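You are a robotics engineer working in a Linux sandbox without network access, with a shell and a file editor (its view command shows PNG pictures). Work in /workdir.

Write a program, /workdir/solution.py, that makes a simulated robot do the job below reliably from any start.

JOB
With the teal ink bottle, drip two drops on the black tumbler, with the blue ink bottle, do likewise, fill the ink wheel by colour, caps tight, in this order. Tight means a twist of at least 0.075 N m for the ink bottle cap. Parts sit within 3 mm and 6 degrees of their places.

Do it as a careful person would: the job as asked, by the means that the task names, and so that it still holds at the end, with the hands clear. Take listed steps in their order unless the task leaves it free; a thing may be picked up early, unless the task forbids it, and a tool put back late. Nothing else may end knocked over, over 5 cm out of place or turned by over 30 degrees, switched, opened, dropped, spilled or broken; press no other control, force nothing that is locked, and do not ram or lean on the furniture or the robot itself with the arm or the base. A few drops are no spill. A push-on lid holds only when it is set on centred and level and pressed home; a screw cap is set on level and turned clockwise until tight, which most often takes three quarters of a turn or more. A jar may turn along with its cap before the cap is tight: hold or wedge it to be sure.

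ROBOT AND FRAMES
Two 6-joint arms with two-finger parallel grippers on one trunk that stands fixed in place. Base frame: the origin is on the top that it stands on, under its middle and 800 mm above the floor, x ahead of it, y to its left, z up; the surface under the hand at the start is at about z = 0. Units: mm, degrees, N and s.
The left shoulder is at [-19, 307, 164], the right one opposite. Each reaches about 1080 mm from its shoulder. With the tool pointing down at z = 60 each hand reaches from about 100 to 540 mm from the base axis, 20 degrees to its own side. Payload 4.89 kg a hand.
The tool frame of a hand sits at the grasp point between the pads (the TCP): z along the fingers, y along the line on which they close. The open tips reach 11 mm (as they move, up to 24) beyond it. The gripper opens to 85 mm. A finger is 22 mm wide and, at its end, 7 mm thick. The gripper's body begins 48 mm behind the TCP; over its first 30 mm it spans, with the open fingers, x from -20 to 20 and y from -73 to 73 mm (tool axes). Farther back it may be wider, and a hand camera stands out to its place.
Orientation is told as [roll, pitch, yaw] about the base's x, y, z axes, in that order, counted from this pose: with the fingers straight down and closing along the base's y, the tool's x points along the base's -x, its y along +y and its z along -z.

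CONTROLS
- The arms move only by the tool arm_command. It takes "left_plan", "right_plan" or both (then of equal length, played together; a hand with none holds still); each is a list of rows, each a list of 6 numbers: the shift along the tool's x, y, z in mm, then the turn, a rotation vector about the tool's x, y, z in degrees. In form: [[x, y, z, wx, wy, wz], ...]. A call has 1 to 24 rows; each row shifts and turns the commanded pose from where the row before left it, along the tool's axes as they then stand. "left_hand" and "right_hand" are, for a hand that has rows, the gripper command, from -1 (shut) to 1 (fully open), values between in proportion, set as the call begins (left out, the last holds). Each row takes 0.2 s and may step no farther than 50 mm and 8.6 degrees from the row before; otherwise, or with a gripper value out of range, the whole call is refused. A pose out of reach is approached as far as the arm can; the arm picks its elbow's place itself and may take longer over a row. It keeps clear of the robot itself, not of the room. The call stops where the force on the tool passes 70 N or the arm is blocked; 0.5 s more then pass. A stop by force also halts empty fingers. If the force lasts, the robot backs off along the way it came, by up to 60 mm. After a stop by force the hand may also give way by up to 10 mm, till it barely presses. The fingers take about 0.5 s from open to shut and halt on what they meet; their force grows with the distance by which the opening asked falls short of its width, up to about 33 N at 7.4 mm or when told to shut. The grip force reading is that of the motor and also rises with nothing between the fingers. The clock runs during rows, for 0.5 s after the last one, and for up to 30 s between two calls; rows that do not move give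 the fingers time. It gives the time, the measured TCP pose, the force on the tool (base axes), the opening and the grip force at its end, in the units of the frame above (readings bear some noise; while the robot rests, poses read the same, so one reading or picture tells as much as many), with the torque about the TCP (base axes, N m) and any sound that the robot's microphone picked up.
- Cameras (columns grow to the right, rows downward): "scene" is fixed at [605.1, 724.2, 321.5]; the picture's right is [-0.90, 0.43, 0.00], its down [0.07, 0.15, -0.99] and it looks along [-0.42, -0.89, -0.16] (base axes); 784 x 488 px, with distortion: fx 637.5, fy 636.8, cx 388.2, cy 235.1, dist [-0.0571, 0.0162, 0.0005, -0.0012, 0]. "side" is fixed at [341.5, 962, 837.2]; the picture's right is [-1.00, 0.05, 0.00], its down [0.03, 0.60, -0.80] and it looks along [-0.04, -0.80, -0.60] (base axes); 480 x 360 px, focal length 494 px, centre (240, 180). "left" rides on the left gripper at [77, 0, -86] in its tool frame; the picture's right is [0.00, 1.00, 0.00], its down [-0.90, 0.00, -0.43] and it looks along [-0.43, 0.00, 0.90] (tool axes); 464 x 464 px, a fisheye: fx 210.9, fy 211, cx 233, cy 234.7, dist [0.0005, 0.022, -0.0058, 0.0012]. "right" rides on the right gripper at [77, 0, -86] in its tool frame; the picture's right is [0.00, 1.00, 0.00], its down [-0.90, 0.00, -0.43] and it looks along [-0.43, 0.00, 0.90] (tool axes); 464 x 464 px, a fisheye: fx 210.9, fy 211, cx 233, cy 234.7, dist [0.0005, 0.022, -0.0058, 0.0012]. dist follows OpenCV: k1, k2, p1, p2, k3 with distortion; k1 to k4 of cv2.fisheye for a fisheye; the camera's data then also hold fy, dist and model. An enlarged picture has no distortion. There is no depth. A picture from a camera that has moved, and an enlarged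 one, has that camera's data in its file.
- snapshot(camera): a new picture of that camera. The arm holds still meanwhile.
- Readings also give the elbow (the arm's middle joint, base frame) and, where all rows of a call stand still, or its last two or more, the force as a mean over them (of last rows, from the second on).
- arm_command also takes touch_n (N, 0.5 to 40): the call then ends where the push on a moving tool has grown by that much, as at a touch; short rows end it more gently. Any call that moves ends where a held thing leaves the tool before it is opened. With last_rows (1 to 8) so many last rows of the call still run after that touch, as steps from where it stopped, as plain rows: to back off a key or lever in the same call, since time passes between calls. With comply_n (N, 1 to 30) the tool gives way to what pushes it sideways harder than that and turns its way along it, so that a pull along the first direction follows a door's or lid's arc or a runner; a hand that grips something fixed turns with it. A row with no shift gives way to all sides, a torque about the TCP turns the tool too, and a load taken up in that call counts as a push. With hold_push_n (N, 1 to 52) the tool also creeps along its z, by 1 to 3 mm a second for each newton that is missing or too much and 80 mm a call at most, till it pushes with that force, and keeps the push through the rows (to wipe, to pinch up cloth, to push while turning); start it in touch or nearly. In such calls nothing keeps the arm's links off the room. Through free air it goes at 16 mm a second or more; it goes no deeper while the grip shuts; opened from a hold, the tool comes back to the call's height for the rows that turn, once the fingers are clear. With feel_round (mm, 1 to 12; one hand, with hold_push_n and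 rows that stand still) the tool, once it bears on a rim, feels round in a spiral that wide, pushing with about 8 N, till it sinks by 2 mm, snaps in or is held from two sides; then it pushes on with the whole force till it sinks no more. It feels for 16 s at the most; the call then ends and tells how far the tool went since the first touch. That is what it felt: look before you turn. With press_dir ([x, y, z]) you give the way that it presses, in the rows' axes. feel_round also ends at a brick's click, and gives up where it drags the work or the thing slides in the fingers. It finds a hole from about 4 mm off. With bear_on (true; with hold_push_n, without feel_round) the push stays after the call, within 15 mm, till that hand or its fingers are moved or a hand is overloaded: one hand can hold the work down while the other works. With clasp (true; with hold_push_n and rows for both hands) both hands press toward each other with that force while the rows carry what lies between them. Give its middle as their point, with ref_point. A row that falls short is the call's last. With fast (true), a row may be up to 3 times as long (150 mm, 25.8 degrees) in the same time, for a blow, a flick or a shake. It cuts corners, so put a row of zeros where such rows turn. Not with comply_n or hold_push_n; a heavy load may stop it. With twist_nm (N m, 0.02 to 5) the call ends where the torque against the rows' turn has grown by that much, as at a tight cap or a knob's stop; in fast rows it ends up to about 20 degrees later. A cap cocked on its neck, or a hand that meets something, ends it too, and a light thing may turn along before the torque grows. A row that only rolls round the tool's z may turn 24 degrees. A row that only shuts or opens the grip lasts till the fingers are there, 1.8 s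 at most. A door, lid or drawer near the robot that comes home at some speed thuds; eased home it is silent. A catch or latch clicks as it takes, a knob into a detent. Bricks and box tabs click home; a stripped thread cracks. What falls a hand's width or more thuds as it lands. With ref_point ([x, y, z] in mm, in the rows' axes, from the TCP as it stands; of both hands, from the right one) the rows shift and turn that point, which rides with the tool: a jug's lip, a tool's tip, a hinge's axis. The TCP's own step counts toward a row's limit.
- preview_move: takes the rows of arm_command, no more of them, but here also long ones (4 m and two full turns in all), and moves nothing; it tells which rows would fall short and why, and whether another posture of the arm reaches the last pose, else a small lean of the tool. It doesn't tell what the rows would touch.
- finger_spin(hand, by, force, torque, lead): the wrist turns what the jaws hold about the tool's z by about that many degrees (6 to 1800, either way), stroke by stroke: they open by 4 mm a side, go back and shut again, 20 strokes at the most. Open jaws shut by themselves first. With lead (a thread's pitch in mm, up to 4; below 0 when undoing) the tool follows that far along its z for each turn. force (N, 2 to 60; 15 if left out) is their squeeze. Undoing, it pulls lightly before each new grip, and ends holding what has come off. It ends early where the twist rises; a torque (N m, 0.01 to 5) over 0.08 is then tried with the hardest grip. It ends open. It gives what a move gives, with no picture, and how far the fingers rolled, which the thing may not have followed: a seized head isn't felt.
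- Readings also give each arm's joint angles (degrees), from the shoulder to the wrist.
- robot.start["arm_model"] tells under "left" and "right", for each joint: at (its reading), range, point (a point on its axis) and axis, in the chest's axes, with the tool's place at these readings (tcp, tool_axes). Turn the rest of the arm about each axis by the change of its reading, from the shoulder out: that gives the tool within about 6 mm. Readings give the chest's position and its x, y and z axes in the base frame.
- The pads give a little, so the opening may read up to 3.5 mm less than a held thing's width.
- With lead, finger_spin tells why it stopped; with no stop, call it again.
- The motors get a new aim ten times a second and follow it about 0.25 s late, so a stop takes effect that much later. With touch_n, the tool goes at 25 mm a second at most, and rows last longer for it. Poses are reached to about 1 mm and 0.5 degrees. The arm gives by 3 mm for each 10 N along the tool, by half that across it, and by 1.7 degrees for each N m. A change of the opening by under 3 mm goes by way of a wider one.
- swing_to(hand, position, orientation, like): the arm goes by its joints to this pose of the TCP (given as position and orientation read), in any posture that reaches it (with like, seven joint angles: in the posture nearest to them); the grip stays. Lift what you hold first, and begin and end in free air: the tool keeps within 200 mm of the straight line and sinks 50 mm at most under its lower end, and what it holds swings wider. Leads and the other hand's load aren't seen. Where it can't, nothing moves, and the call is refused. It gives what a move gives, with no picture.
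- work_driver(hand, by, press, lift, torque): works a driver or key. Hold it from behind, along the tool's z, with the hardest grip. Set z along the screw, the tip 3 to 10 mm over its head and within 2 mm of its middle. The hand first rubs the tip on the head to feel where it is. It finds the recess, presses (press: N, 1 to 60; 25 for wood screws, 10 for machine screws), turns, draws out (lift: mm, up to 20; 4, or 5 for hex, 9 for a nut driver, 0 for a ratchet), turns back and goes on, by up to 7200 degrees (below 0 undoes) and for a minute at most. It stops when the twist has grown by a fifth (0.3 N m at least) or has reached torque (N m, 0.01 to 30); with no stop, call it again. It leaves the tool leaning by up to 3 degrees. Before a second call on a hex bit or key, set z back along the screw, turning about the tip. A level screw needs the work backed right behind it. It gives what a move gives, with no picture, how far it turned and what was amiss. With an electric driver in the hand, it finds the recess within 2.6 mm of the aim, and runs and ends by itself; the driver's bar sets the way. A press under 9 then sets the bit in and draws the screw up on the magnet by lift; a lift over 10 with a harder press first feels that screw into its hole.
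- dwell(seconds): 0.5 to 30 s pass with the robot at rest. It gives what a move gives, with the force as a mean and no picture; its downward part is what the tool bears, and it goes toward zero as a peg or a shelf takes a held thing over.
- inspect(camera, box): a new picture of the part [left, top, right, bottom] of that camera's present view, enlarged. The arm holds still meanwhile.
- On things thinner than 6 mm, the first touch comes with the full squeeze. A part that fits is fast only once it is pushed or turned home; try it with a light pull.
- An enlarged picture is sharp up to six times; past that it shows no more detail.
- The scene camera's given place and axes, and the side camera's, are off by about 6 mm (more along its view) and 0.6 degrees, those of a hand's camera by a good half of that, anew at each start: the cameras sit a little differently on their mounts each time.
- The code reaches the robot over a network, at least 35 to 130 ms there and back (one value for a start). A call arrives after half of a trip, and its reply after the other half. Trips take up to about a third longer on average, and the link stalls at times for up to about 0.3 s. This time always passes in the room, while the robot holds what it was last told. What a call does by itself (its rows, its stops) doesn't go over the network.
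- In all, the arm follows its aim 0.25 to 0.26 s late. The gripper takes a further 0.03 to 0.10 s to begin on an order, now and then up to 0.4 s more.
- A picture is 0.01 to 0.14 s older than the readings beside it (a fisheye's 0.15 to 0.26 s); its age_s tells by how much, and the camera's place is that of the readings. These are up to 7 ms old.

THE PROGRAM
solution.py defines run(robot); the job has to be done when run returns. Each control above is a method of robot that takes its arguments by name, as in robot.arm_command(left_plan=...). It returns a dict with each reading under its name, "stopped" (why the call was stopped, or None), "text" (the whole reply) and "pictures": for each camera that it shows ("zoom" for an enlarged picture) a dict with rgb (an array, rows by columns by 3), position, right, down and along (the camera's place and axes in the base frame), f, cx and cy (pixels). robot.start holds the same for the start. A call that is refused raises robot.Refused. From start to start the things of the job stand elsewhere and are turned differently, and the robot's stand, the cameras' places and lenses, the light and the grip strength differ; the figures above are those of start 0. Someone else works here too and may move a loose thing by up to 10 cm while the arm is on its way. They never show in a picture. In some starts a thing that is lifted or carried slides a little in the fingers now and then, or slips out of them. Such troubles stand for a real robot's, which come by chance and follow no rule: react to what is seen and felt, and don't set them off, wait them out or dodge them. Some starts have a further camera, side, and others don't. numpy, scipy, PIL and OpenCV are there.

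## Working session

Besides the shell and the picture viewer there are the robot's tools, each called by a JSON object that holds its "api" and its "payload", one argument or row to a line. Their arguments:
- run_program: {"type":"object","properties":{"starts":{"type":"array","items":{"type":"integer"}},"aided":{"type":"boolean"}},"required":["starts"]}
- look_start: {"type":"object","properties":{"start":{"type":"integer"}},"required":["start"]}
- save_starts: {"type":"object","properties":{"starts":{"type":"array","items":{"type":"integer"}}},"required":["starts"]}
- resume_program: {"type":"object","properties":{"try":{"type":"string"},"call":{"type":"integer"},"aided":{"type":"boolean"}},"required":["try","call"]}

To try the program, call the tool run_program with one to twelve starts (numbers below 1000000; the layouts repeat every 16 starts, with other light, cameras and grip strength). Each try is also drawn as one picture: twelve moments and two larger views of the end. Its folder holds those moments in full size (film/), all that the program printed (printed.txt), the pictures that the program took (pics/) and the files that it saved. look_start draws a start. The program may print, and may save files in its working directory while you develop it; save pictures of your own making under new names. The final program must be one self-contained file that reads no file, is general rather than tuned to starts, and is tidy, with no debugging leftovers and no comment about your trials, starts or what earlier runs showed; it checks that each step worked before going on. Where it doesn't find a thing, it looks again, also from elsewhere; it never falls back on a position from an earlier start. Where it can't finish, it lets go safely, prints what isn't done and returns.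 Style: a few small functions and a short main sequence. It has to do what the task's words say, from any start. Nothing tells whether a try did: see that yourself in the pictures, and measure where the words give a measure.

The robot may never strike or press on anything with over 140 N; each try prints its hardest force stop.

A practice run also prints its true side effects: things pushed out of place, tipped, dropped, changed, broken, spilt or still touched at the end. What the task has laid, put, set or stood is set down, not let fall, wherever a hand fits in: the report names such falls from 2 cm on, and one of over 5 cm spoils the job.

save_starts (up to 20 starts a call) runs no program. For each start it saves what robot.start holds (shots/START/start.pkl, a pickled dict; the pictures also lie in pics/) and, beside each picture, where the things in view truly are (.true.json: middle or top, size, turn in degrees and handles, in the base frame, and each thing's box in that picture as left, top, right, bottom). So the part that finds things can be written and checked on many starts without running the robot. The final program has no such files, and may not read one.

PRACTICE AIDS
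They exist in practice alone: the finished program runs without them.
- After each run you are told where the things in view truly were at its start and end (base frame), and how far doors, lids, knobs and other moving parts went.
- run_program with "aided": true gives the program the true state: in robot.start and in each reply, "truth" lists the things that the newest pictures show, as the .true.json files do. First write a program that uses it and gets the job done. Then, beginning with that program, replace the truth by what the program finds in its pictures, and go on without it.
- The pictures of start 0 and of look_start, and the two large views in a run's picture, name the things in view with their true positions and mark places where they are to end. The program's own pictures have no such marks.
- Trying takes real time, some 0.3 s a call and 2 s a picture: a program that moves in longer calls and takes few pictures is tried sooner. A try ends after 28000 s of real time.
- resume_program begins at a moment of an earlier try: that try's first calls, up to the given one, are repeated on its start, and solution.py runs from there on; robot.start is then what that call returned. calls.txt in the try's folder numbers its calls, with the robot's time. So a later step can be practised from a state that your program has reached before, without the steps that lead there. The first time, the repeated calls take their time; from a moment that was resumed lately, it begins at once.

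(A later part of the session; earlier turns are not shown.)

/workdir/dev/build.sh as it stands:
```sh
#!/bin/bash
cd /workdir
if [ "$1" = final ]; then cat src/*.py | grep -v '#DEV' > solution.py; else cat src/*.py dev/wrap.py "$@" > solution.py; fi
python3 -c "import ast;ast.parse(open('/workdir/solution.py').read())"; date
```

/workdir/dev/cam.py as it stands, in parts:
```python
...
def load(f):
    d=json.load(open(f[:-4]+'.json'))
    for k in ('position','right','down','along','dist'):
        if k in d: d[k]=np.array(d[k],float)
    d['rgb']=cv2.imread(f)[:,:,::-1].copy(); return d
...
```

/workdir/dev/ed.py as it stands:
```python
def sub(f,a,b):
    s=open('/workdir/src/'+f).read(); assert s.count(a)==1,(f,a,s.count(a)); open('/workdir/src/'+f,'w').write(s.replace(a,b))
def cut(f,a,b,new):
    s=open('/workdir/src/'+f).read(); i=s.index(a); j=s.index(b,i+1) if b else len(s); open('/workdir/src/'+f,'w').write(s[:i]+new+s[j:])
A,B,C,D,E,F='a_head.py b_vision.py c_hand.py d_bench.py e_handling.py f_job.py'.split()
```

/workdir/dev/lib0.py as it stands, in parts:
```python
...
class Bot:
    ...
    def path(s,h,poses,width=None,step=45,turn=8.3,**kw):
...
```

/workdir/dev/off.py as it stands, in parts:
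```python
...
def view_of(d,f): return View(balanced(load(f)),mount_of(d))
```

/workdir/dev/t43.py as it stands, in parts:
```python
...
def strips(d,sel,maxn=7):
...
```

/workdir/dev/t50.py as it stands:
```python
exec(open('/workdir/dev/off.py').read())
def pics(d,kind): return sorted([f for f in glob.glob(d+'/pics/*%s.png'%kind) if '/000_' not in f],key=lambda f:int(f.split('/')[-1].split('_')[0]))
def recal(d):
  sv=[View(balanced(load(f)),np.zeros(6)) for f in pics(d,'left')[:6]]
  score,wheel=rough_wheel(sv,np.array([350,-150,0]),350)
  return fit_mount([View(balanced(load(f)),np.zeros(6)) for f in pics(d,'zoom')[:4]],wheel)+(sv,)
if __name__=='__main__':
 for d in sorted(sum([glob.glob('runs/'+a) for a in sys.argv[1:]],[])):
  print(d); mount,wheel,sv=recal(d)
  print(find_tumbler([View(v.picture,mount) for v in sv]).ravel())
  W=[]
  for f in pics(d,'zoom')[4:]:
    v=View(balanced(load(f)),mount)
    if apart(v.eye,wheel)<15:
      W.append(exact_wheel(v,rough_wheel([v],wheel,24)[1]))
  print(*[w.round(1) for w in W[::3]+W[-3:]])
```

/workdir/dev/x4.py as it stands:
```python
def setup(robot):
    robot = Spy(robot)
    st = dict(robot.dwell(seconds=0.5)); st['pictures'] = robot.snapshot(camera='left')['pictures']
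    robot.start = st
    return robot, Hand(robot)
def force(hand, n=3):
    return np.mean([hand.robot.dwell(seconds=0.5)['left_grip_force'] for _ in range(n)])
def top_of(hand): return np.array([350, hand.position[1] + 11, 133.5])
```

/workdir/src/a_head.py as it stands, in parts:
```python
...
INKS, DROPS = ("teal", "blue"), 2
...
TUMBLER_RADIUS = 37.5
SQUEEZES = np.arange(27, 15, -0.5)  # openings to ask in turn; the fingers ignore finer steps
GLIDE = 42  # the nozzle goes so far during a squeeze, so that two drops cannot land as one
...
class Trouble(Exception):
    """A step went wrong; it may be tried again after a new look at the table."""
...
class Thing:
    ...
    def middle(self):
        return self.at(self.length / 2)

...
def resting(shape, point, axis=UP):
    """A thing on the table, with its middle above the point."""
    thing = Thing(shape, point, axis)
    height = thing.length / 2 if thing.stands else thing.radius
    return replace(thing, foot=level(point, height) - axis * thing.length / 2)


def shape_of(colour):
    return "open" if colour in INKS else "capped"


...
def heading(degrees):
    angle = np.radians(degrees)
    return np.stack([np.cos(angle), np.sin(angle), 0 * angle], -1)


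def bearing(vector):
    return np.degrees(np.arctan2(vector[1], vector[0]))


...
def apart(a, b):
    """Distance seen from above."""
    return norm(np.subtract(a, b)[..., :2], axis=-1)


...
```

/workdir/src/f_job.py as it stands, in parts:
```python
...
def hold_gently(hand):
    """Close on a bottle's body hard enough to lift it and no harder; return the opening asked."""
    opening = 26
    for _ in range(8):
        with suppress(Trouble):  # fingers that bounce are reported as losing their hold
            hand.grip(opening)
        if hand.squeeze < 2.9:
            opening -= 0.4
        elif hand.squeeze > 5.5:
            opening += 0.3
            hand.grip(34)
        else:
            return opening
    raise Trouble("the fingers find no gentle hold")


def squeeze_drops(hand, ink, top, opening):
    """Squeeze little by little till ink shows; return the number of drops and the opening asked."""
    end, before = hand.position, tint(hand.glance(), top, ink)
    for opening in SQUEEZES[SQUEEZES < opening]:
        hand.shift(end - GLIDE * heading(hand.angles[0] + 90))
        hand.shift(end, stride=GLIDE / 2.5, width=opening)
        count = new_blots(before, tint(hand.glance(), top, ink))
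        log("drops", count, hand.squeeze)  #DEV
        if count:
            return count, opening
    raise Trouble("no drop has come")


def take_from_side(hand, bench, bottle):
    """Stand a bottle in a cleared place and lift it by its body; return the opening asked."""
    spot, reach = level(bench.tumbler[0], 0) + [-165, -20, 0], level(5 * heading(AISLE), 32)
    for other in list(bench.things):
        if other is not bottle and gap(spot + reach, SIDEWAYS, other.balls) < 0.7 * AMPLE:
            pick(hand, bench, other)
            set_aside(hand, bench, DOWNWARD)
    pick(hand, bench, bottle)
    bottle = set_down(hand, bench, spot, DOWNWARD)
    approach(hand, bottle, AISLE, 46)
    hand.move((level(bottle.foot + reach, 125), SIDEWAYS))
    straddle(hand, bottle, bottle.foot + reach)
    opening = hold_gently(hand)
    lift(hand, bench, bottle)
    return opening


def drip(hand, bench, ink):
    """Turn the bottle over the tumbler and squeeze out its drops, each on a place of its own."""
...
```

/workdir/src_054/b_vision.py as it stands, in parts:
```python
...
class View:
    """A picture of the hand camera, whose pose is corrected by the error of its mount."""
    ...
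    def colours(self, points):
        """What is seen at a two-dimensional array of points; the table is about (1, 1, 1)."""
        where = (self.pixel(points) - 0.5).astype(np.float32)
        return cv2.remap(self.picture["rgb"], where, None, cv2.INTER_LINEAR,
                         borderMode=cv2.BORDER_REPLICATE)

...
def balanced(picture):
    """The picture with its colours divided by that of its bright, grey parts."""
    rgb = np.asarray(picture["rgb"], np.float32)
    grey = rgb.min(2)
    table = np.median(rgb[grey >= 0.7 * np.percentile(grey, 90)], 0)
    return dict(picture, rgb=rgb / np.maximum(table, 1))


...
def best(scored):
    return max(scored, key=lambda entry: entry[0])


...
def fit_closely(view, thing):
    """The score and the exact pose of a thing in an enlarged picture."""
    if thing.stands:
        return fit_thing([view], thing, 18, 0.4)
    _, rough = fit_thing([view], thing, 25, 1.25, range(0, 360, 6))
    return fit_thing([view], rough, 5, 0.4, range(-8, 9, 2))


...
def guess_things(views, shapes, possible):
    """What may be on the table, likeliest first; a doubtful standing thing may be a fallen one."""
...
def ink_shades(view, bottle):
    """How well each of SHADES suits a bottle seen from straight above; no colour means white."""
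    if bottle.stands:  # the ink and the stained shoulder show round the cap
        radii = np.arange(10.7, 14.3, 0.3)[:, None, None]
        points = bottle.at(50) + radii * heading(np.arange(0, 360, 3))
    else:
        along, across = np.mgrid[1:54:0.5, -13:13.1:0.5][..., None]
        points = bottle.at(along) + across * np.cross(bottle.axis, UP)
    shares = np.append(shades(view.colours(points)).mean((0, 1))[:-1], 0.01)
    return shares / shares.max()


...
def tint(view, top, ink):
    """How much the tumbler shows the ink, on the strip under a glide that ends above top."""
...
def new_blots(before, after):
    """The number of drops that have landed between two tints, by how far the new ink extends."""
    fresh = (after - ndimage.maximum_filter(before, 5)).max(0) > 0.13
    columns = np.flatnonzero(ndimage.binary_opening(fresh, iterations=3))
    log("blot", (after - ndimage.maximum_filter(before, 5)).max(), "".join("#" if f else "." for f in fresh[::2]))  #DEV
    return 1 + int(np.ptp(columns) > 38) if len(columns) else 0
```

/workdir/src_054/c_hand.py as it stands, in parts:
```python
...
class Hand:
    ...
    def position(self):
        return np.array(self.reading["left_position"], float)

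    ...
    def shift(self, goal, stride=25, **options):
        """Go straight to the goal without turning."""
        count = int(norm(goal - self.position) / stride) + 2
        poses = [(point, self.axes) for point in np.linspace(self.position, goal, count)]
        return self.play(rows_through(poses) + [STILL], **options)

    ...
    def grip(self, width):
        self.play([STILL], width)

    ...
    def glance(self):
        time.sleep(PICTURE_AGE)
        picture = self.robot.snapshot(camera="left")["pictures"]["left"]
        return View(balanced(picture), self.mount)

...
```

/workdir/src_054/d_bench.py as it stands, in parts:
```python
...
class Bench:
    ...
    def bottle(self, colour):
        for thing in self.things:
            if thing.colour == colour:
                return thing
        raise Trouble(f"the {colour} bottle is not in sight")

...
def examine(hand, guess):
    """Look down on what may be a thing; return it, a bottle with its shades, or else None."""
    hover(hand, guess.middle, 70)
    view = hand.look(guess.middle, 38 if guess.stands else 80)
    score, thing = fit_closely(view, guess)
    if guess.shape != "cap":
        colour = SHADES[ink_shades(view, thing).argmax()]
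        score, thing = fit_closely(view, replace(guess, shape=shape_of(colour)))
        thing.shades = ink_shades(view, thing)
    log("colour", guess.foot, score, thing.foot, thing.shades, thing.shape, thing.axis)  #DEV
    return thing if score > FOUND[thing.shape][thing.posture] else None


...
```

View /workdir/view/a.png

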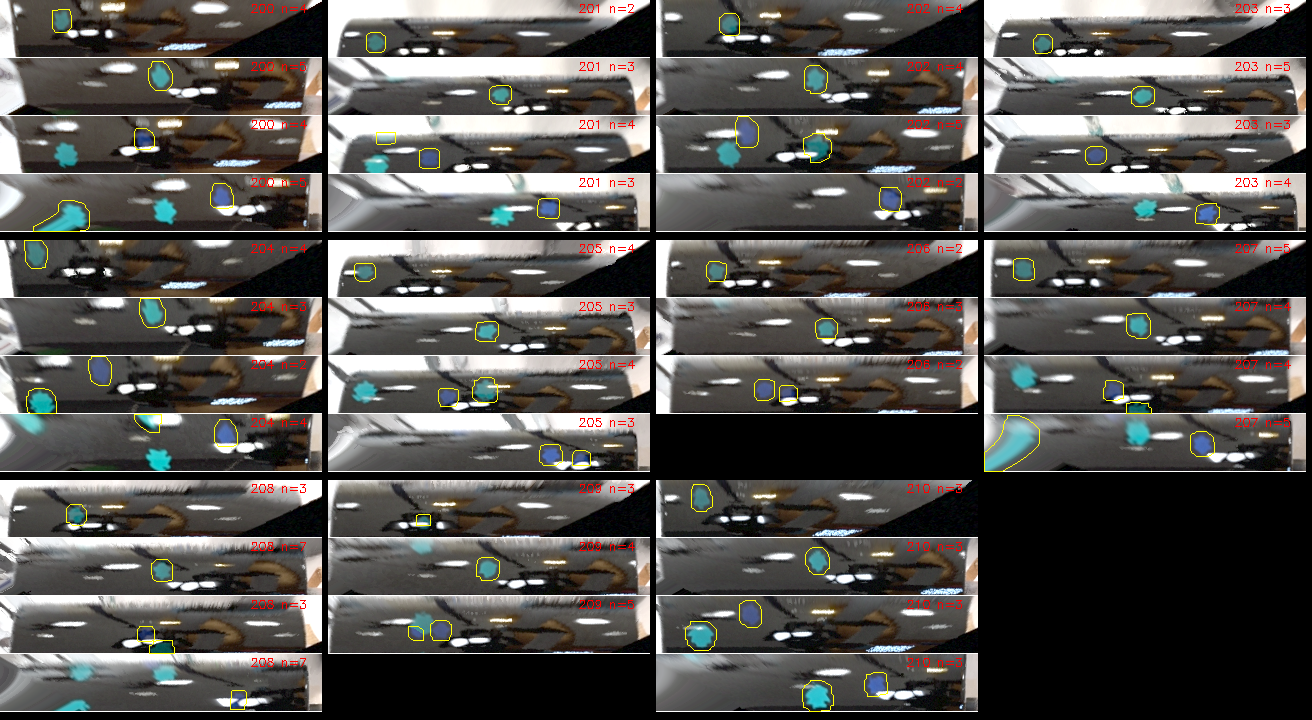

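```bash
cd /workdir && ls runs/061_start205; for s in 061_start205 061_start206 061_start209 057_start162 057_start166; do echo $s; awk '$1>60&&$1<215&&$4!="arm_command"{printf "%s%s ",$1,substr($4,1,1)}' runs/$s/calls.txt; echo; done; cat > /tmp/m.py <<'EOF'
import cv2,numpy as np
d='/workdir/runs/061_start211/pics/'
ims=[cv2.resize(cv2.imread(d+f+'.png'),(464,464)) for f in ['141_left','143_left','147_left']]
cv2.imwrite('/workdir/view/b.png',np.hstack(ims))
EOF
python3 /tmp/m.py
```

```text
calls.txt
film
film.png
pics
printed.txt
solution.py
061_start205
63i 74i 89s 92s 95s 98s 100s 103s 106s 116i 129i 139s 142s 145s 148s 150s 153s 156s 165i 172i 178i 185i 191i 198i 205i 212i 
061_start206
64i 73s 76s 78s 81s 84s 93i 104i 114s 117s 127i 133i 138i 145i 151i 158i 164i 170i 177i 184i 191i 197i 204i 211i 
061_start209
64i 73s 76s 79s 81s 84s 87s 90s 98i 110i 119s 122s 125s 128s 131s 141i 148i 154i 160i 167i 173i 179i 186i 192i 199i 206i 213i 
057_start162
65i 74s 77s 80s 82s 85s 88s 98i 108i 117s 120s 123s 125s 128s 131s 134s 137s 140s 149i 156i 163i 169i 175i 181i 188i 194i 200i 206i 213i 
057_start166
63i 75s 78s 81s 83s 86s 89s 92s 95s 98s 108i 121i 130s 132s 134s 137s 139s 141s 143i 146i 148i 150i 152i 154i 156i 158i 160i 162i 164i 166i 168i 170i 172p 187i 200i 211i 
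```

View /workdir/view/b.png

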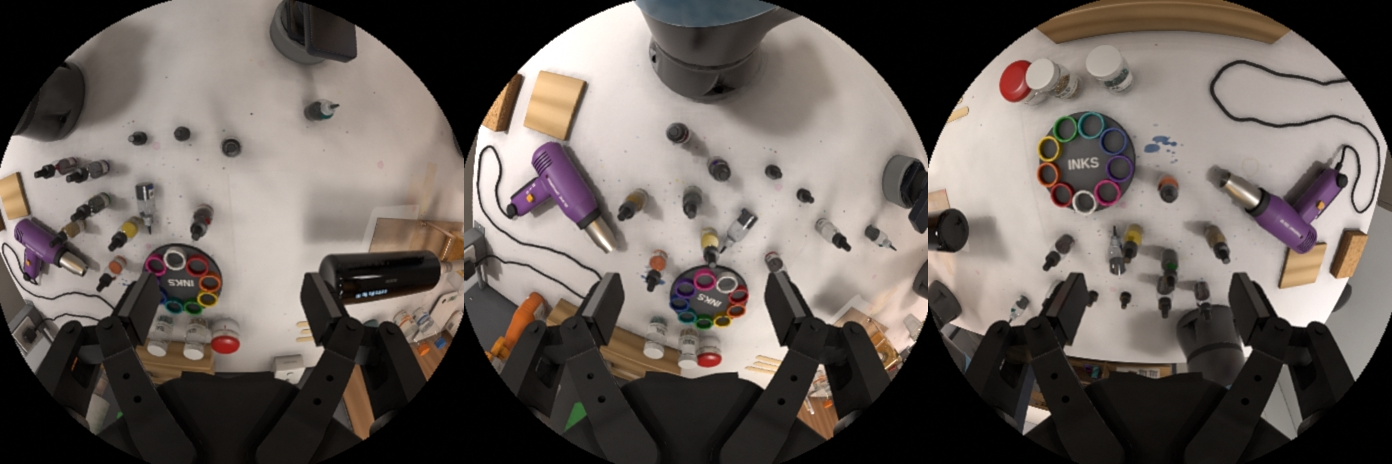

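```bash
cd /workdir && cat > dev/t56.py <<'EOF'
__name__='x'
exec(open('/workdir/dev/t50.py').read())
import os
d='runs/061_start211'
if not os.path.exists(d+'/mount.npy'): np.save(d+'/mount.npy',recal(d)[0])
num=lambda f:int(f.split('/')[-1].split('_')[0])
views=[view_of(d,f) for f in pics(d,'left') if 139<=num(f)<=151]
true=np.array([274,-239,14.])
def log(*a):
  if a[0]=='guess':
    log.n+=1
    if apart(a[3]+40*a[4],true)<50: print(log.n,round(a[1],2),*a[2:])
log.n=0
wheel=np.array([416,-200,0])
G=guess_things(views,{'cap','capped','open'},lambda p:apart(p,wheel)>76 and p[0]<526 and p[1]>-520)
ims=[]
for f in pics(d,'zoom'):
  if 154<num(f)<243 or num(f)>950:
    v=view_of(d,f)
    if apart(v.eye,true)<45:
      for shape in ('open','capped'):
        s,t=fit_closely(v,resting(shape,v.eye,heading(0)))
        print(num(f),v.eye.round(),round(v.picture['f']),shape,round(s,2),t.middle.round(),round(bearing(t.axis)),ink_shades(v,t))
      ims.append(cv2.resize(cv2.imread(f),(420,420)))
cv2.imwrite('view/b.png',np.hstack(ims[:3]))
EOF
python3 dev/t56.py
```

```text
mount [  -1.07   -0.69    1.49    0.29    0.5    -0.1   417.08 -200.24   20.37] 0.24 [np.float64(8.04884386062622), np.float64(8.62842071056366), np.float64(8.479819655418396), np.float64(8.048551201820374)]
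14 0.17 capped [ 305.   -271.25    0.  ] [0. 0. 1.]
16 0.14 open [ 231.4  -240.13   14.2 ] [1. 0. 0.]
18 0.13 open [ 231.44 -240.12   14.2 ] [1. 0. 0.]
29 0.03 open [ 246.25 -243.75    0.  ] [0. 0. 1.]
32 -0.0 capped [ 226.19 -238.84   14.2 ] [1. 0. 0.]
33 -0.0 open [ 306.25 -272.5     0.  ] [0. 0. 1.]
34 -0.01 capped [ 226.05 -238.68   14.2 ] [1. 0. 0.]
38 -0.03 open [ 238.75 -221.25    0.  ] [0. 0. 1.]
182 [ 276. -241.  284.] 584 open 0.44 [ 274. -240.   14.] -2 [0.   0.   0.   0.   0.   0.   0.74 0.   0.   1.  ]
182 [ 276. -241.  284.] 584 capped 0.27 [ 272. -241.   14.] -4 [0.   0.   0.   0.   0.   0.   0.73 0.   0.   1.  ]
184 [ 277. -242.  284.] 585 open 0.45 [ 274. -240.   14.] -2 [0.   0.   0.   0.   0.   0.   0.79 0.   0.   1.  ]
184 [ 277. -242.  284.] 585 capped 0.27 [ 277. -240.   14.] 4 [0. 0. 0. 0. 0. 0. 0. 0. 0. 1.]
195 [ 247. -247.  284.] 1169 open 0.36 [ 270. -249.   14.] -16 [0.   0.   0.   0.   0.   0.   0.45 0.   0.   1.  ]
195 [ 247. -247.  284.] 1169 capped 0.18 [ 223. -266.   14.] -126 [0.   0.   0.   0.   0.   0.   0.81 0.   0.   1.  ]
199 [ 276. -240.  283.] 577 open 0.44 [ 274. -240.   14.] -2 [0.   0.   0.   0.   0.   0.   0.82 0.   0.   1.  ]
199 [ 276. -240.  283.] 577 capped 0.27 [ 272. -241.   14.] -4 [0.   0.   0.   0.   0.   0.   0.81 0.   0.   1.  ]
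201 [ 272. -239.  283.] 584 open 0.44 [ 274. -240.   14.] -2 [0.   0.   0.   0.   0.   0.   0.82 0.   0.   1.  ]
201 [ 272. -239.  283.] 584 capped 0.26 [ 272. -241.   14.] -4 [0.  0.  0.  0.  0.  0.  0.8 0.  0.  1. ]
206 [ 236. -220.  282.] 1150 open 0.33 [ 256. -244.   14.] -16 [0.   0.   0.   0.   0.   0.   1.   0.   0.   0.88]
206 [ 236. -220.  282.] 1150 capped 0.15 [ 247. -205.   14.] -84 [0.   0.   0.   0.   0.   0.   0.   0.01 0.   1.  ]
981 [ 277. -238.  285.] 580 open 0.44 [ 274. -240.   14.] -2 [0.   0.   0.   0.   0.   0.   0.82 0.   0.   1.  ]
981 [ 277. -238.  285.] 580 capped 0.28 [ 272. -241.   14.] -4 [0.  0.  0.  0.  0.  0.  0.8 0.  0.  1. ]
983 [ 274. -243.  284.] 587 open 0.44 [ 274. -240.   14.] -2 [0.   0.   0.   0.   0.   0.   0.77 0.   0.   1.  ]
983 [ 274. -243.  284.] 587 capped 0.28 [ 272. -241.   14.] -4 [0.   0.   0.   0.   0.   0.   0.76 0.   0.   1.  ]
985 [ 305. -271.  284.] 1158 open 0.22 [ 328. -256.   14.] 34 [0.49 0.   0.   1.   0.   0.   0.   0.   0.   0.16]
985 [ 305. -271.  284.] 1158 capped 0.2 [ 330. -254.   14.] 34 [0.49 0.   0.   1.   0.   0.   0.   0.   0.   0.17]
995 [ 240. -244.  285.] 1155 open 0.17 [ 216. -234.   14.] 166 [0.   0.   0.   0.   0.   0.   0.57 0.   0.   1.  ]
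995 [ 240. -244.  285.] 1155 capped 0.19 [ 223. -265.   14.] -126 [0.   0.   0.   0.   0.   0.   0.84 0.   0.   1.  ]
1001 [ 272. -240.  282.] 579 open 0.43 [ 275. -240.   14.] -2 [0.   0.   0.   0.   0.   0.   0.79 0.   0.   1.  ]
1001 [ 272. -240.  282.] 579 capped 0.27 [ 272. -241.   14.] -4 [0.   0.   0.   0.   0.   0.   0.79 0.   0.   1.  ]
1005 [ 275. -240.  282.] 581 open 0.43 [ 275. -240.   14.] -2 [0.   0.   0.   0.   0.   0.   0.82 0.   0.   1.  ]
1005 [ 275. -240.  282.] 581 capped 0.28 [ 272. -241.   14.] -4 [0.  0.  0.  0.  0.  0.  0.8 0.  0.  1. ]
```

View /workdir/view/b.png

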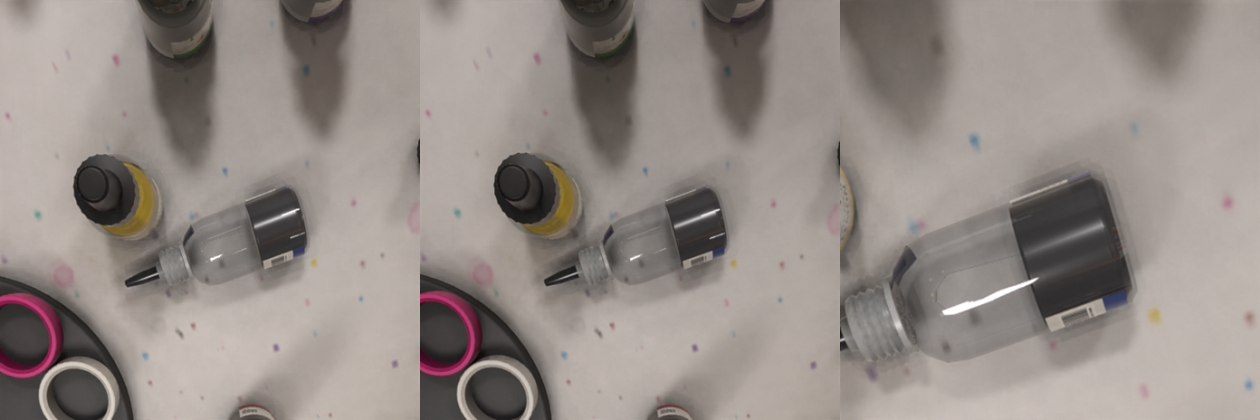

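```bash
cd /workdir && cat > /tmp/e3.py <<'EOF'
import sys; sys.path.insert(0,'/workdir/dev')
from ed import *
sub(D,'''        score, thing = fit_closely(view, replace(guess, shape=shape_of(colour)))
''','''        shapes = [shape_of(colour)] if guess.stands else ["open", "capped"]
        score, thing = best(fit_closely(view, replace(guess, shape=shape)) for shape in shapes)
''')
sub(B,'''    return shares / shares.max()
''','''    return np.maximum(shares / shares.max(), 0 if bottle.stands else 0.3)  # it may lie on its label
''')
EOF
python3 /tmp/e3.py; cat > dev/x13.py <<'EOF'
def run(robot):
    robot, hand = setup(robot)
    hand.angles = np.array([0., 70, 168]); ink = 'blue' if hand.position[1] > 90 else 'teal'
    print('base %.1f w %.1f' % (force(hand, 6), hand.width), hand.position); total = 0
    end = hand.position; top = top_of(hand); before = tint(hand.glance(), top, ink)
    for opening in np.arange(26, 21, -0.5):
        hand.shift(end - GLIDE * heading(90))
        hand.shift(end, stride=GLIDE / 2.5, width=opening)
        count = new_blots(before, tint(hand.glance(), top, ink)); total += count
        print('%.1f F %.1f n %d' % (opening, force(hand, 3), count), end=' | ')
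        if total > 3: break
        if count:
            end = end + [0, 42 if end[1] < 170 else -126, 0]; hand.shift(end); hand.shift(end); top = top_of(hand); before = tint(hand.glance(), top, ink)
EOF
dev/build.sh dev/x4.py dev/x13.py; cat dev/x3.py | head -30
```

```text
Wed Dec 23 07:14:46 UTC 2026
def run(robot):
    robot, hand, bench = restore(robot, MOUNT, [415., -200, 20], ['teal','blue'], [])
    def job(hand, bench):
        for c in ('blue','pink'): seat(hand, bench, c)
    loop(robot, hand, bench, 2, job)
MOUNT=[-2.06,0.41,-7.79,-0.07,0.34,0.24]
```

{"api": "resume_program", "payload": {
  "try": "061_start205",
  "call": 138
}}

```text
start 205: the program ran to its end; ended at 326 s after 75 calls; force stops 0; side effects: ink deep sea blue is still touched; picture: runs/062_start205/film.png
truly, at the start (base frame, mm): teal ink bottle middle [208.0, -203.0, 43.0], turned -69.0 degrees; black tumbler middle [350.0, 135.0, 96.0], turned 0.0 degrees; blue ink bottle middle [245.0, -273.0, 43.0], turned 71.0 degrees; red ink bottle middle [285.0, -165.0, 43.0], turned 113.0 degrees; orange ink bottle middle [264.0, -219.0, 43.0], turned -79.0 degrees; yellow ink bottle middle [294.0, -274.0, 43.0], turned -92.0 degrees; green ink bottle middle [422.0, -329.0, 43.0], turned 163.0 degrees; purple ink bottle middle [217.0, -331.0, 43.0], turned -67.0 degrees; pink ink bottle middle [176.0, -394.0, 43.0], turned 95.0 degrees; white ink bottle middle [194.0, -87.0, 43.0], turned -57.0 degrees; ink bottle cap middle [158.0, -179.0, 17.0], turned -87.0 degrees; ink bottle cap middle [162.0, -233.0, 17.0], turned -90.0 degrees; lid middle [535.0, -180.0, 83.0], turned -65.0 degrees; dial middle [550.0, -120.0, 48.0], turned to 0.0 degrees (shut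 0.0, open 355.0); kitchen timer middle [550.0, -120.0, 17.0], turned -90.0 degrees; ink bottle cap middle [299.0, -397.0, 73.0], turned -106.0 degrees
truly, at the end (base frame, mm): teal ink bottle middle [129.0, 15.0, 43.0], turned -68.0 degrees; black tumbler middle [350.0, 134.0, 96.0], turned 180.0 degrees; blue ink bottle middle [339.0, 210.0, 228.0], turned -104.0 degrees; red ink bottle middle [285.0, -165.0, 43.0], turned 113.0 degrees; orange ink bottle middle [264.0, -219.0, 43.0], turned -79.0 degrees; yellow ink bottle middle [294.0, -274.0, 43.0], turned -92.0 degrees; green ink bottle middle [422.0, -329.0, 43.0], turned 163.0 degrees; purple ink bottle middle [217.0, -331.0, 43.0], turned -67.0 degrees; pink ink bottle middle [176.0, -394.0, 43.0], turned 95.0 degrees; white ink bottle middle [125.0, 73.0, 43.0], turned -147.0 degrees; ink bottle cap middle [158.0, -179.0, 17.0], turned -87.0 degrees; ink bottle cap middle [162.0, -233.0, 17.0], turned -90.0 degrees; turner arm middle [350.0, 245.0, 96.0], turned 180.0 degrees; drive socket middle [350.0, 403.0, 96.0], turned to 5014.7 degrees (shut 0.0, open 360.0); turner switch middle [351.0, 454.0, 141.0], turned to 12.0 degrees (shut -12.0, open 12.0); cup turner middle [350.0, 333.0, 69.0], turned -90.0 degrees
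truly, parts that move: dial turns from 0 (shut) to 355 (open) degrees: 0 at the start, 0 to 0 on the way, 0 at the end; drive socket turns from 0 (shut) to 360 (open) degrees: 361 at the start, 361 to 5014.7 on the way, 5014.7 at the end; turner switch turns from -12 (shut) to 12 (open) degrees: 12 at the start, 12 to 12 on the way, 12 at the end
base 4.1 w 27.5 [336.9 122.8 239.4]
26.0 F 3.5 n 0 | 25.5 F 8.1 n 0 | 25.0 F 7.9 n 0 | 24.5 F 11.7 n 1 | 24.0 F 11.7 n 0 | 23.5 F 17.6 n 2 | 23.0 F 17.7 n 0 | 22.5 F 17.7 n 0 | 22.0 F 17.7 n 0 | 21.5 F 24.2 n 1 |
```

{"api": "resume_program", "payload": {
  "try": "061_start209",
  "call": 118
}}

```text
start 209: the program ran to its end; ended at 281 s after 72 calls; force stops 0; side effects: ink deep sea blue is still touched; picture: runs/063_start209/film.png
truly, at the start (base frame, mm): teal ink bottle middle [226.0, -184.0, 43.0], turned -64.0 degrees; black tumbler middle [350.0, 135.0, 96.0], turned 0.0 degrees; blue ink bottle middle [212.0, -242.0, 43.0], turned -76.0 degrees; red ink bottle middle [305.0, -138.0, 43.0], turned 169.0 degrees; orange ink bottle middle [290.0, -211.0, 43.0], turned -80.0 degrees; yellow ink bottle middle [347.0, -312.0, 43.0], turned -107.0 degrees; green ink bottle middle [419.0, -337.0, 43.0], turned -70.0 degrees; purple ink bottle middle [237.0, -315.0, 43.0], turned -82.0 degrees; pink ink bottle middle [163.0, -322.0, 43.0], turned -93.0 degrees; white ink bottle middle [192.0, -119.0, 43.0], turned -79.0 degrees; ink bottle cap middle [174.0, -164.0, 17.0], turned -83.0 degrees; ink bottle cap middle [166.0, -212.0, 17.0], turned -96.0 degrees; ink bottle cap middle [299.0, -397.0, 73.0], turned -106.0 degrees; ink bottle cap middle [347.0, -312.0, 73.0], turned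 -107.0 degrees; ink bottle cap middle [237.0, -315.0, 73.0], turned -82.0 degrees; ink bottle cap middle [419.0, -337.0, 73.0], turned -70.0 degrees
truly, at the end (base frame, mm): teal ink bottle middle [129.0, 15.0, 43.0], turned -155.0 degrees; black tumbler middle [350.0, 134.0, 96.0], turned 0.0 degrees; blue ink bottle middle [341.0, 170.0, 228.0], turned 64.0 degrees; red ink bottle middle [305.0, -138.0, 43.0], turned 169.0 degrees; orange ink bottle middle [290.0, -211.0, 43.0], turned -80.0 degrees; yellow ink bottle middle [347.0, -312.0, 43.0], turned -107.0 degrees; green ink bottle middle [419.0, -337.0, 43.0], turned -70.0 degrees; purple ink bottle middle [237.0, -315.0, 43.0], turned -82.0 degrees; pink ink bottle middle [163.0, -322.0, 43.0], turned -93.0 degrees; white ink bottle middle [192.0, -119.0, 43.0], turned -79.0 degrees; ink bottle cap middle [174.0, -164.0, 17.0], turned -83.0 degrees; ink bottle cap middle [166.0, -212.0, 17.0], turned -96.0 degrees; turner arm middle [350.0, 245.0, 96.0], turned 0.0 degrees; parchment sheet middle [365.0, 89.0, 1.0], its own corners [[202.0, 272.0, 0.0], [224.0, -112.0, 5.0], [529.0, -94.0, 5.0], [506.0, 290.0, 0.0]], 100% lying open; drive socket middle [350.0, 403.0, 96.0], turned to 4337.3 degrees (shut 0.0, open 360.0); cup turner middle [349.0, 333.0, 69.0], turned -90.0 degrees
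truly, parts that move: drive socket turns from 0 (shut) to 360 (open) degrees: 601.3 at the start, 601.3 to 4337.3 on the way, 4337.3 at the end
base 4.2 w 28.1 [337.5 125.3 237.9]
26.0 F 4.3 n 0 | 25.5 F 8.2 n 0 | 25.0 F 7.8 n 0 | 24.5 F 8.7 n 0 | 24.0 F 14.4 n 2 | 23.5 F 14.4 n 0 | 23.0 F 17.7 n 0 | 22.5 F 17.4 n 0 | 22.0 F 17.4 n 0 | 21.5 F 22.9 n 2 |
```

```bash
cd /workdir && cat > dev/x14.py <<'EOF'
def run(robot):
    robot, hand = setup(robot)
    hand.angles = np.array([0., 70, 168]); ink = 'blue' if hand.position[1] > 90 else 'teal'
    print('base %.1f w %.1f' % (force(hand, 4), hand.width), hand.position)
    end = hand.position; strips = []
    for k, (relax, opening) in enumerate(PLAN):
        hand.shift(end); hand.shift(end); top = top_of(hand)
        for r in relax: hand.grip(r)
        low = force(hand, 3)
        before = tint(hand.glance(), top, ink)
        hand.shift(end - GLIDE * heading(90))
        hand.shift(end, stride=GLIDE / 2.5, width=opening)
        view = hand.glance(); count = new_blots(before, tint(view, top, ink))
        print(k, relax, opening, 'F %.1f -> %.1f n %d' % (low, force(hand, 3), count))
        x, y = np.mgrid[-10:27:0.5, -GLIDE - 12:14:0.5]
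        im = np.uint8(np.clip(view.colours(top + np.dstack([x, y, np.sqrt(TUMBLER_RADIUS ** 2 - x ** 2) - TUMBLER_RADIUS])) ** 0.6 * 255, 0, 255))[:, :, ::-1].copy()
        cv2.putText(im, '%d:%d' % (k, count), (2, 12), 0, 0.45, (0, 0, 255)); im[:, -2:] = 255; strips.append(im)
        cv2.imwrite('strips.png', np.hstack(strips))
        if count: end = end + [0, 42 if end[1] < 190 else -126, 0]
EOF
echo 'PLAN = [([], 25.5), ([], 24.5), ([26], 24.5), ([26], 24.5), ([26], 24.5), ([25.5], 24.5), ([25.5], 24.5), ([26], 25.5), ([26], 25.5), ([26], 25.5), ([26], 25.5)]' > /tmp/plan.py
dev/build.sh dev/x4.py dev/x14.py /tmp/plan.py
```

```text
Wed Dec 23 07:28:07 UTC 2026
```

{"api": "resume_program", "payload": {
  "try": "061_start205",
  "call": 138
}}

```text
start 205: the program ran to its end; ended at 403 s after 147 calls; force stops 0; side effects: ink deep sea blue is still touched; picture: runs/064_start205/film.png
truly, at the start (base frame, mm): teal ink bottle middle [208.0, -203.0, 43.0], turned -69.0 degrees; black tumbler middle [350.0, 135.0, 96.0], turned 0.0 degrees; blue ink bottle middle [245.0, -273.0, 43.0], turned 71.0 degrees; red ink bottle middle [285.0, -165.0, 43.0], turned 113.0 degrees; orange ink bottle middle [264.0, -219.0, 43.0], turned -79.0 degrees; yellow ink bottle middle [294.0, -274.0, 43.0], turned -92.0 degrees; green ink bottle middle [422.0, -329.0, 43.0], turned 163.0 degrees; purple ink bottle middle [217.0, -331.0, 43.0], turned -67.0 degrees; pink ink bottle middle [176.0, -394.0, 43.0], turned 95.0 degrees; white ink bottle middle [194.0, -87.0, 43.0], turned -57.0 degrees; ink bottle cap middle [158.0, -179.0, 17.0], turned -87.0 degrees; ink bottle cap middle [162.0, -233.0, 17.0], turned -90.0 degrees; lid middle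 [535.0, -180.0, 83.0], turned -65.0 degrees; dial middle [550.0, -120.0, 48.0], turned to 0.0 degrees (shut 0.0, open 355.0); kitchen timer middle [550.0, -120.0, 17.0], turned -90.0 degrees; ink bottle cap middle [299.0, -397.0, 73.0], turned -106.0 degrees
truly, at the end (base frame, mm): teal ink bottle middle [129.0, 15.0, 43.0], turned -68.0 degrees; black tumbler middle [350.0, 134.0, 96.0], turned 0.0 degrees; blue ink bottle middle [340.0, 84.0, 229.0], turned -104.0 degrees; red ink bottle middle [285.0, -165.0, 43.0], turned 113.0 degrees; orange ink bottle middle [264.0, -219.0, 43.0], turned -79.0 degrees; yellow ink bottle middle [294.0, -274.0, 43.0], turned -92.0 degrees; green ink bottle middle [422.0, -329.0, 43.0], turned 163.0 degrees; purple ink bottle middle [217.0, -331.0, 43.0], turned -67.0 degrees; pink ink bottle middle [176.0, -394.0, 43.0], turned 95.0 degrees; white ink bottle middle [125.0, 73.0, 43.0], turned -147.0 degrees; ink bottle cap middle [158.0, -179.0, 17.0], turned -87.0 degrees; ink bottle cap middle [162.0, -233.0, 17.0], turned -90.0 degrees; turner arm middle [350.0, 245.0, 96.0], turned 0.0 degrees; parchment sheet middle [365.0, 89.0, 1.0], its own corners [[202.0, 272.0, 0.0], [224.0, -112.0, 5.0], [529.0, -94.0, 5.0], [506.0, 290.0, 0.0]], 100% lying open; ink bottle cap middle [125.0, 73.0, 73.0], turned -147.0 degrees; ink bottle cap middle [285.0, -165.0, 73.0], turned 113.0 degrees
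truly, parts that move: dial turns from 0 (shut) to 355 (open) degrees: 0 at the start, 0 to 0 on the way, 0 at the end; drive socket turns from 0 (shut) to 360 (open) degrees: 3833.6 at the start, 3833.6 to 5959.9 on the way, 5959.9 at the end; turner switch turns from -12 (shut) to 12 (open) degrees: 12 at the start, 12 to 12 on the way, 12 at the end
base 3.7 w 27.5 [336.9 122.8 239.4]
0 [] 25.5 F 4.0 -> 7.6 n 0
1 [] 24.5 F 8.4 -> 11.7 n 1
2 [26] 24.5 F 4.3 -> 12.6 n 1
3 [26] 24.5 F 4.4 -> 12.4 n 2
4 [26] 24.5 F 4.3 -> 10.9 n 1
5 [25.5] 24.5 F 7.0 -> 11.5 n 0
6 [25.5] 24.5 F 6.7 -> 11.3 n 1
7 [26] 25.5 F 4.3 -> 8.4 n 0
8 [26] 25.5 F 4.0 -> 8.3 n 1
9 [26] 25.5 F 4.3 -> 8.3 n 1
10 [26] 25.5 F 4.1 -> 7.9 n 0
```

View /workdir/runs/064_start205/strips.png

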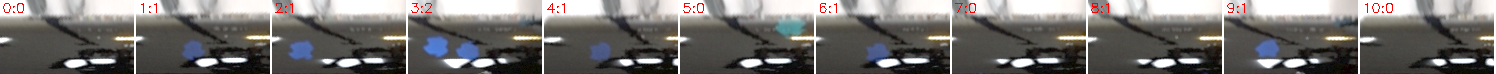

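```bash
cd /workdir && cat > dev/t57.py <<'EOF'
__name__='x'
exec(open('/workdir/dev/t50.py').read())
d=sys.argv[1]; ims=[]
fs=pics(d,'left'); fs=fs[len(fs)%2:]
for k,f in enumerate(fs):
    v=View(balanced(load(f)),np.zeros(6))
    s,y=np.mgrid[-12:45:0.6,-75:25:0.6]; a=s/37.5
    P=np.dstack([350+37.5*np.sin(a),y+v.eye[1],96+37.5*np.cos(a)])
    im=np.uint8(np.clip(v.colours(P)**0.6*255,0,255))[:,:,::-1].copy(); im[-2:]=255; im[:,-2:]=255
    cv2.putText(im,'%d%s y%d'%(k//2,'ab'[k%2],v.eye[1]),(2,88),0,0.45,(0,0,255)); ims.append(im)
cols=[np.vstack(ims[i:i+2]) for i in range(0,len(ims),2)]; cols+=[cols[0]*0]*(-len(cols)%6)
cv2.imwrite('view/b.png',np.vstack([np.hstack(cols[i:i+6]) for i in range(0,len(cols),6)]))
EOF
python3 dev/t57.py runs/064_start205; grep blot runs/064_start205/log.txt
```

```text
blot 0.02 ....................................................................
blot 0.32 .......................############.................................
blot 0.38 ........##############..............................................
blot 0.41 .......##############..#############................................
blot 0.31 .......................###########..................................
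blot 0.08 ....................................................................
blot 0.31 .........................############...............................
blot 0.06 ....................................................................
blot 0.24 .........................................................####.......
blot 0.36 ...............##############.......................................
blot 0.02 ....................................................................
```

View /workdir/view/b.png

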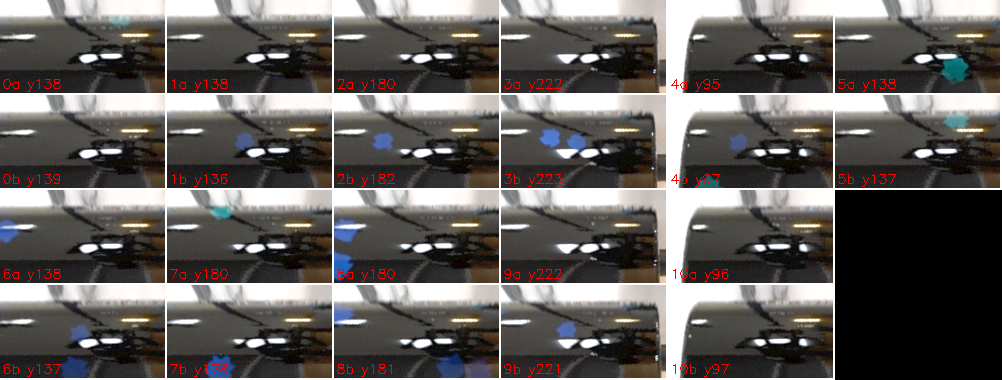

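```bash
cd /workdir && cat > /tmp/e4.py <<'EOF'
import sys; sys.path.insert(0,'/workdir/dev')
from ed import *
sub(A,'SQUEEZES = np.arange(27, 15, -0.5)  # openings to ask in turn; the fingers ignore finer steps','STROKE = 0.5  # the least change of their opening that the fingers follow')
cut(F,'def squeeze_drops','def take_from_side','''def squeeze_drops(hand, ink, top, opening):
    """Pump in small strokes till ink shows; return the number of drops and the opening reached."""
    end, before = hand.position, tint(hand.glance(), top, ink)
    for _ in range(30):
        hand.shift(end - GLIDE * heading(hand.angles[0] + 90), width=opening)
        eased = hand.squeeze
        hand.shift(end, stride=GLIDE / 2.5, width=opening - STROKE)
        if hand.squeeze < max(eased + 2.8, 9):  # too weak to pump with: go on from here
            opening -= STROKE
        count = new_blots(before, tint(hand.glance(), top, ink))
        log("drops", count, f"{eased:.1f}/{hand.squeeze:.1f}")  #DEV
        if count:
            return count, opening
    raise Trouble("no drop has come")


''')
sub(F,'''        else:
            return opening
''','''        else:
            return STROKE * round(opening / STROKE)
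''')
EOF
python3 /tmp/e4.py; cat > dev/x6b.py <<'EOF'
def work(hand, bench):
    for ink in INKS:
        if bench.drops.count(ink) < DROPS:
            drip(hand, bench, ink)
def undone(bench): return bench.drops
EOF
python3 dev/mock.py | tail -1; dev/build.sh dev/x6b.py; grep -l "def restore" dev/*.py; cat $(grep -l "def restore" dev/*.py | head -1)
```

```text
327.40000000000043 163
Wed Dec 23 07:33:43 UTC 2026
dev/x2.py
def restore(robot, mount, wheel, uncapped, seated=COLOURS):
    robot = Spy(robot)
    st = dict(robot.dwell(seconds=0.5)); st['pictures'] = robot.snapshot(camera='left')['pictures']
    st['arm_model'] = {'left': {'point': [[60, 420, 0]]}, 'right': {'point': [[60, -420, 0]]}}
    robot.start = st
    hand, bench = Hand(robot), Bench(st)
    hand.mount = np.array(mount); bench.wheel = np.array(wheel)
    near, far = bench.tumbler = [np.array([350., 20, 96]), np.array([350., 245, 96])]
    bench.fixtures += [[*point, TUMBLER_RADIUS] for point in np.linspace(near, far, 10)[1:]]
    bench.wells = np.arange(9)
    hand.grip(85)
    v = locate_wheel(hand, bench)
    bench.wells = np.array([apart(rim_centres(bench.wheel), np.array(w) + bench.wheel[:2] - [416, -200]).argmin() if 0 else norm(rim_centres(bench.wheel)[:, :2] - (np.array(w) + bench.wheel[:2] - [416, -200]), axis=1).argmin() for w in [(374,-165),(408,-145),(446,-152),(471,-182),(471,-221),(446,-251),(408,-257),(374,-238),(361,-201)]])
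    bench.drops = ['teal'] * 2 + ['blue'] * 2; bench.uncapped = list(uncapped)
    bench.seated = {c: Thing('open' if c in uncapped else 'capped', bench.well(c), UP, c) for c in seated}
    return robot, hand, bench
def loop(robot, hand, bench, n=3, job=None):
    for attempt in range(n):
        try:
            survey(hand, bench, 10 * spiral(attempt)); (job or work)(hand, bench); break
        except (Trouble, robot.Refused) as trouble:
            print("Trouble:", trouble); log("TROUBLE", trouble); let_go(hand, bench)
```

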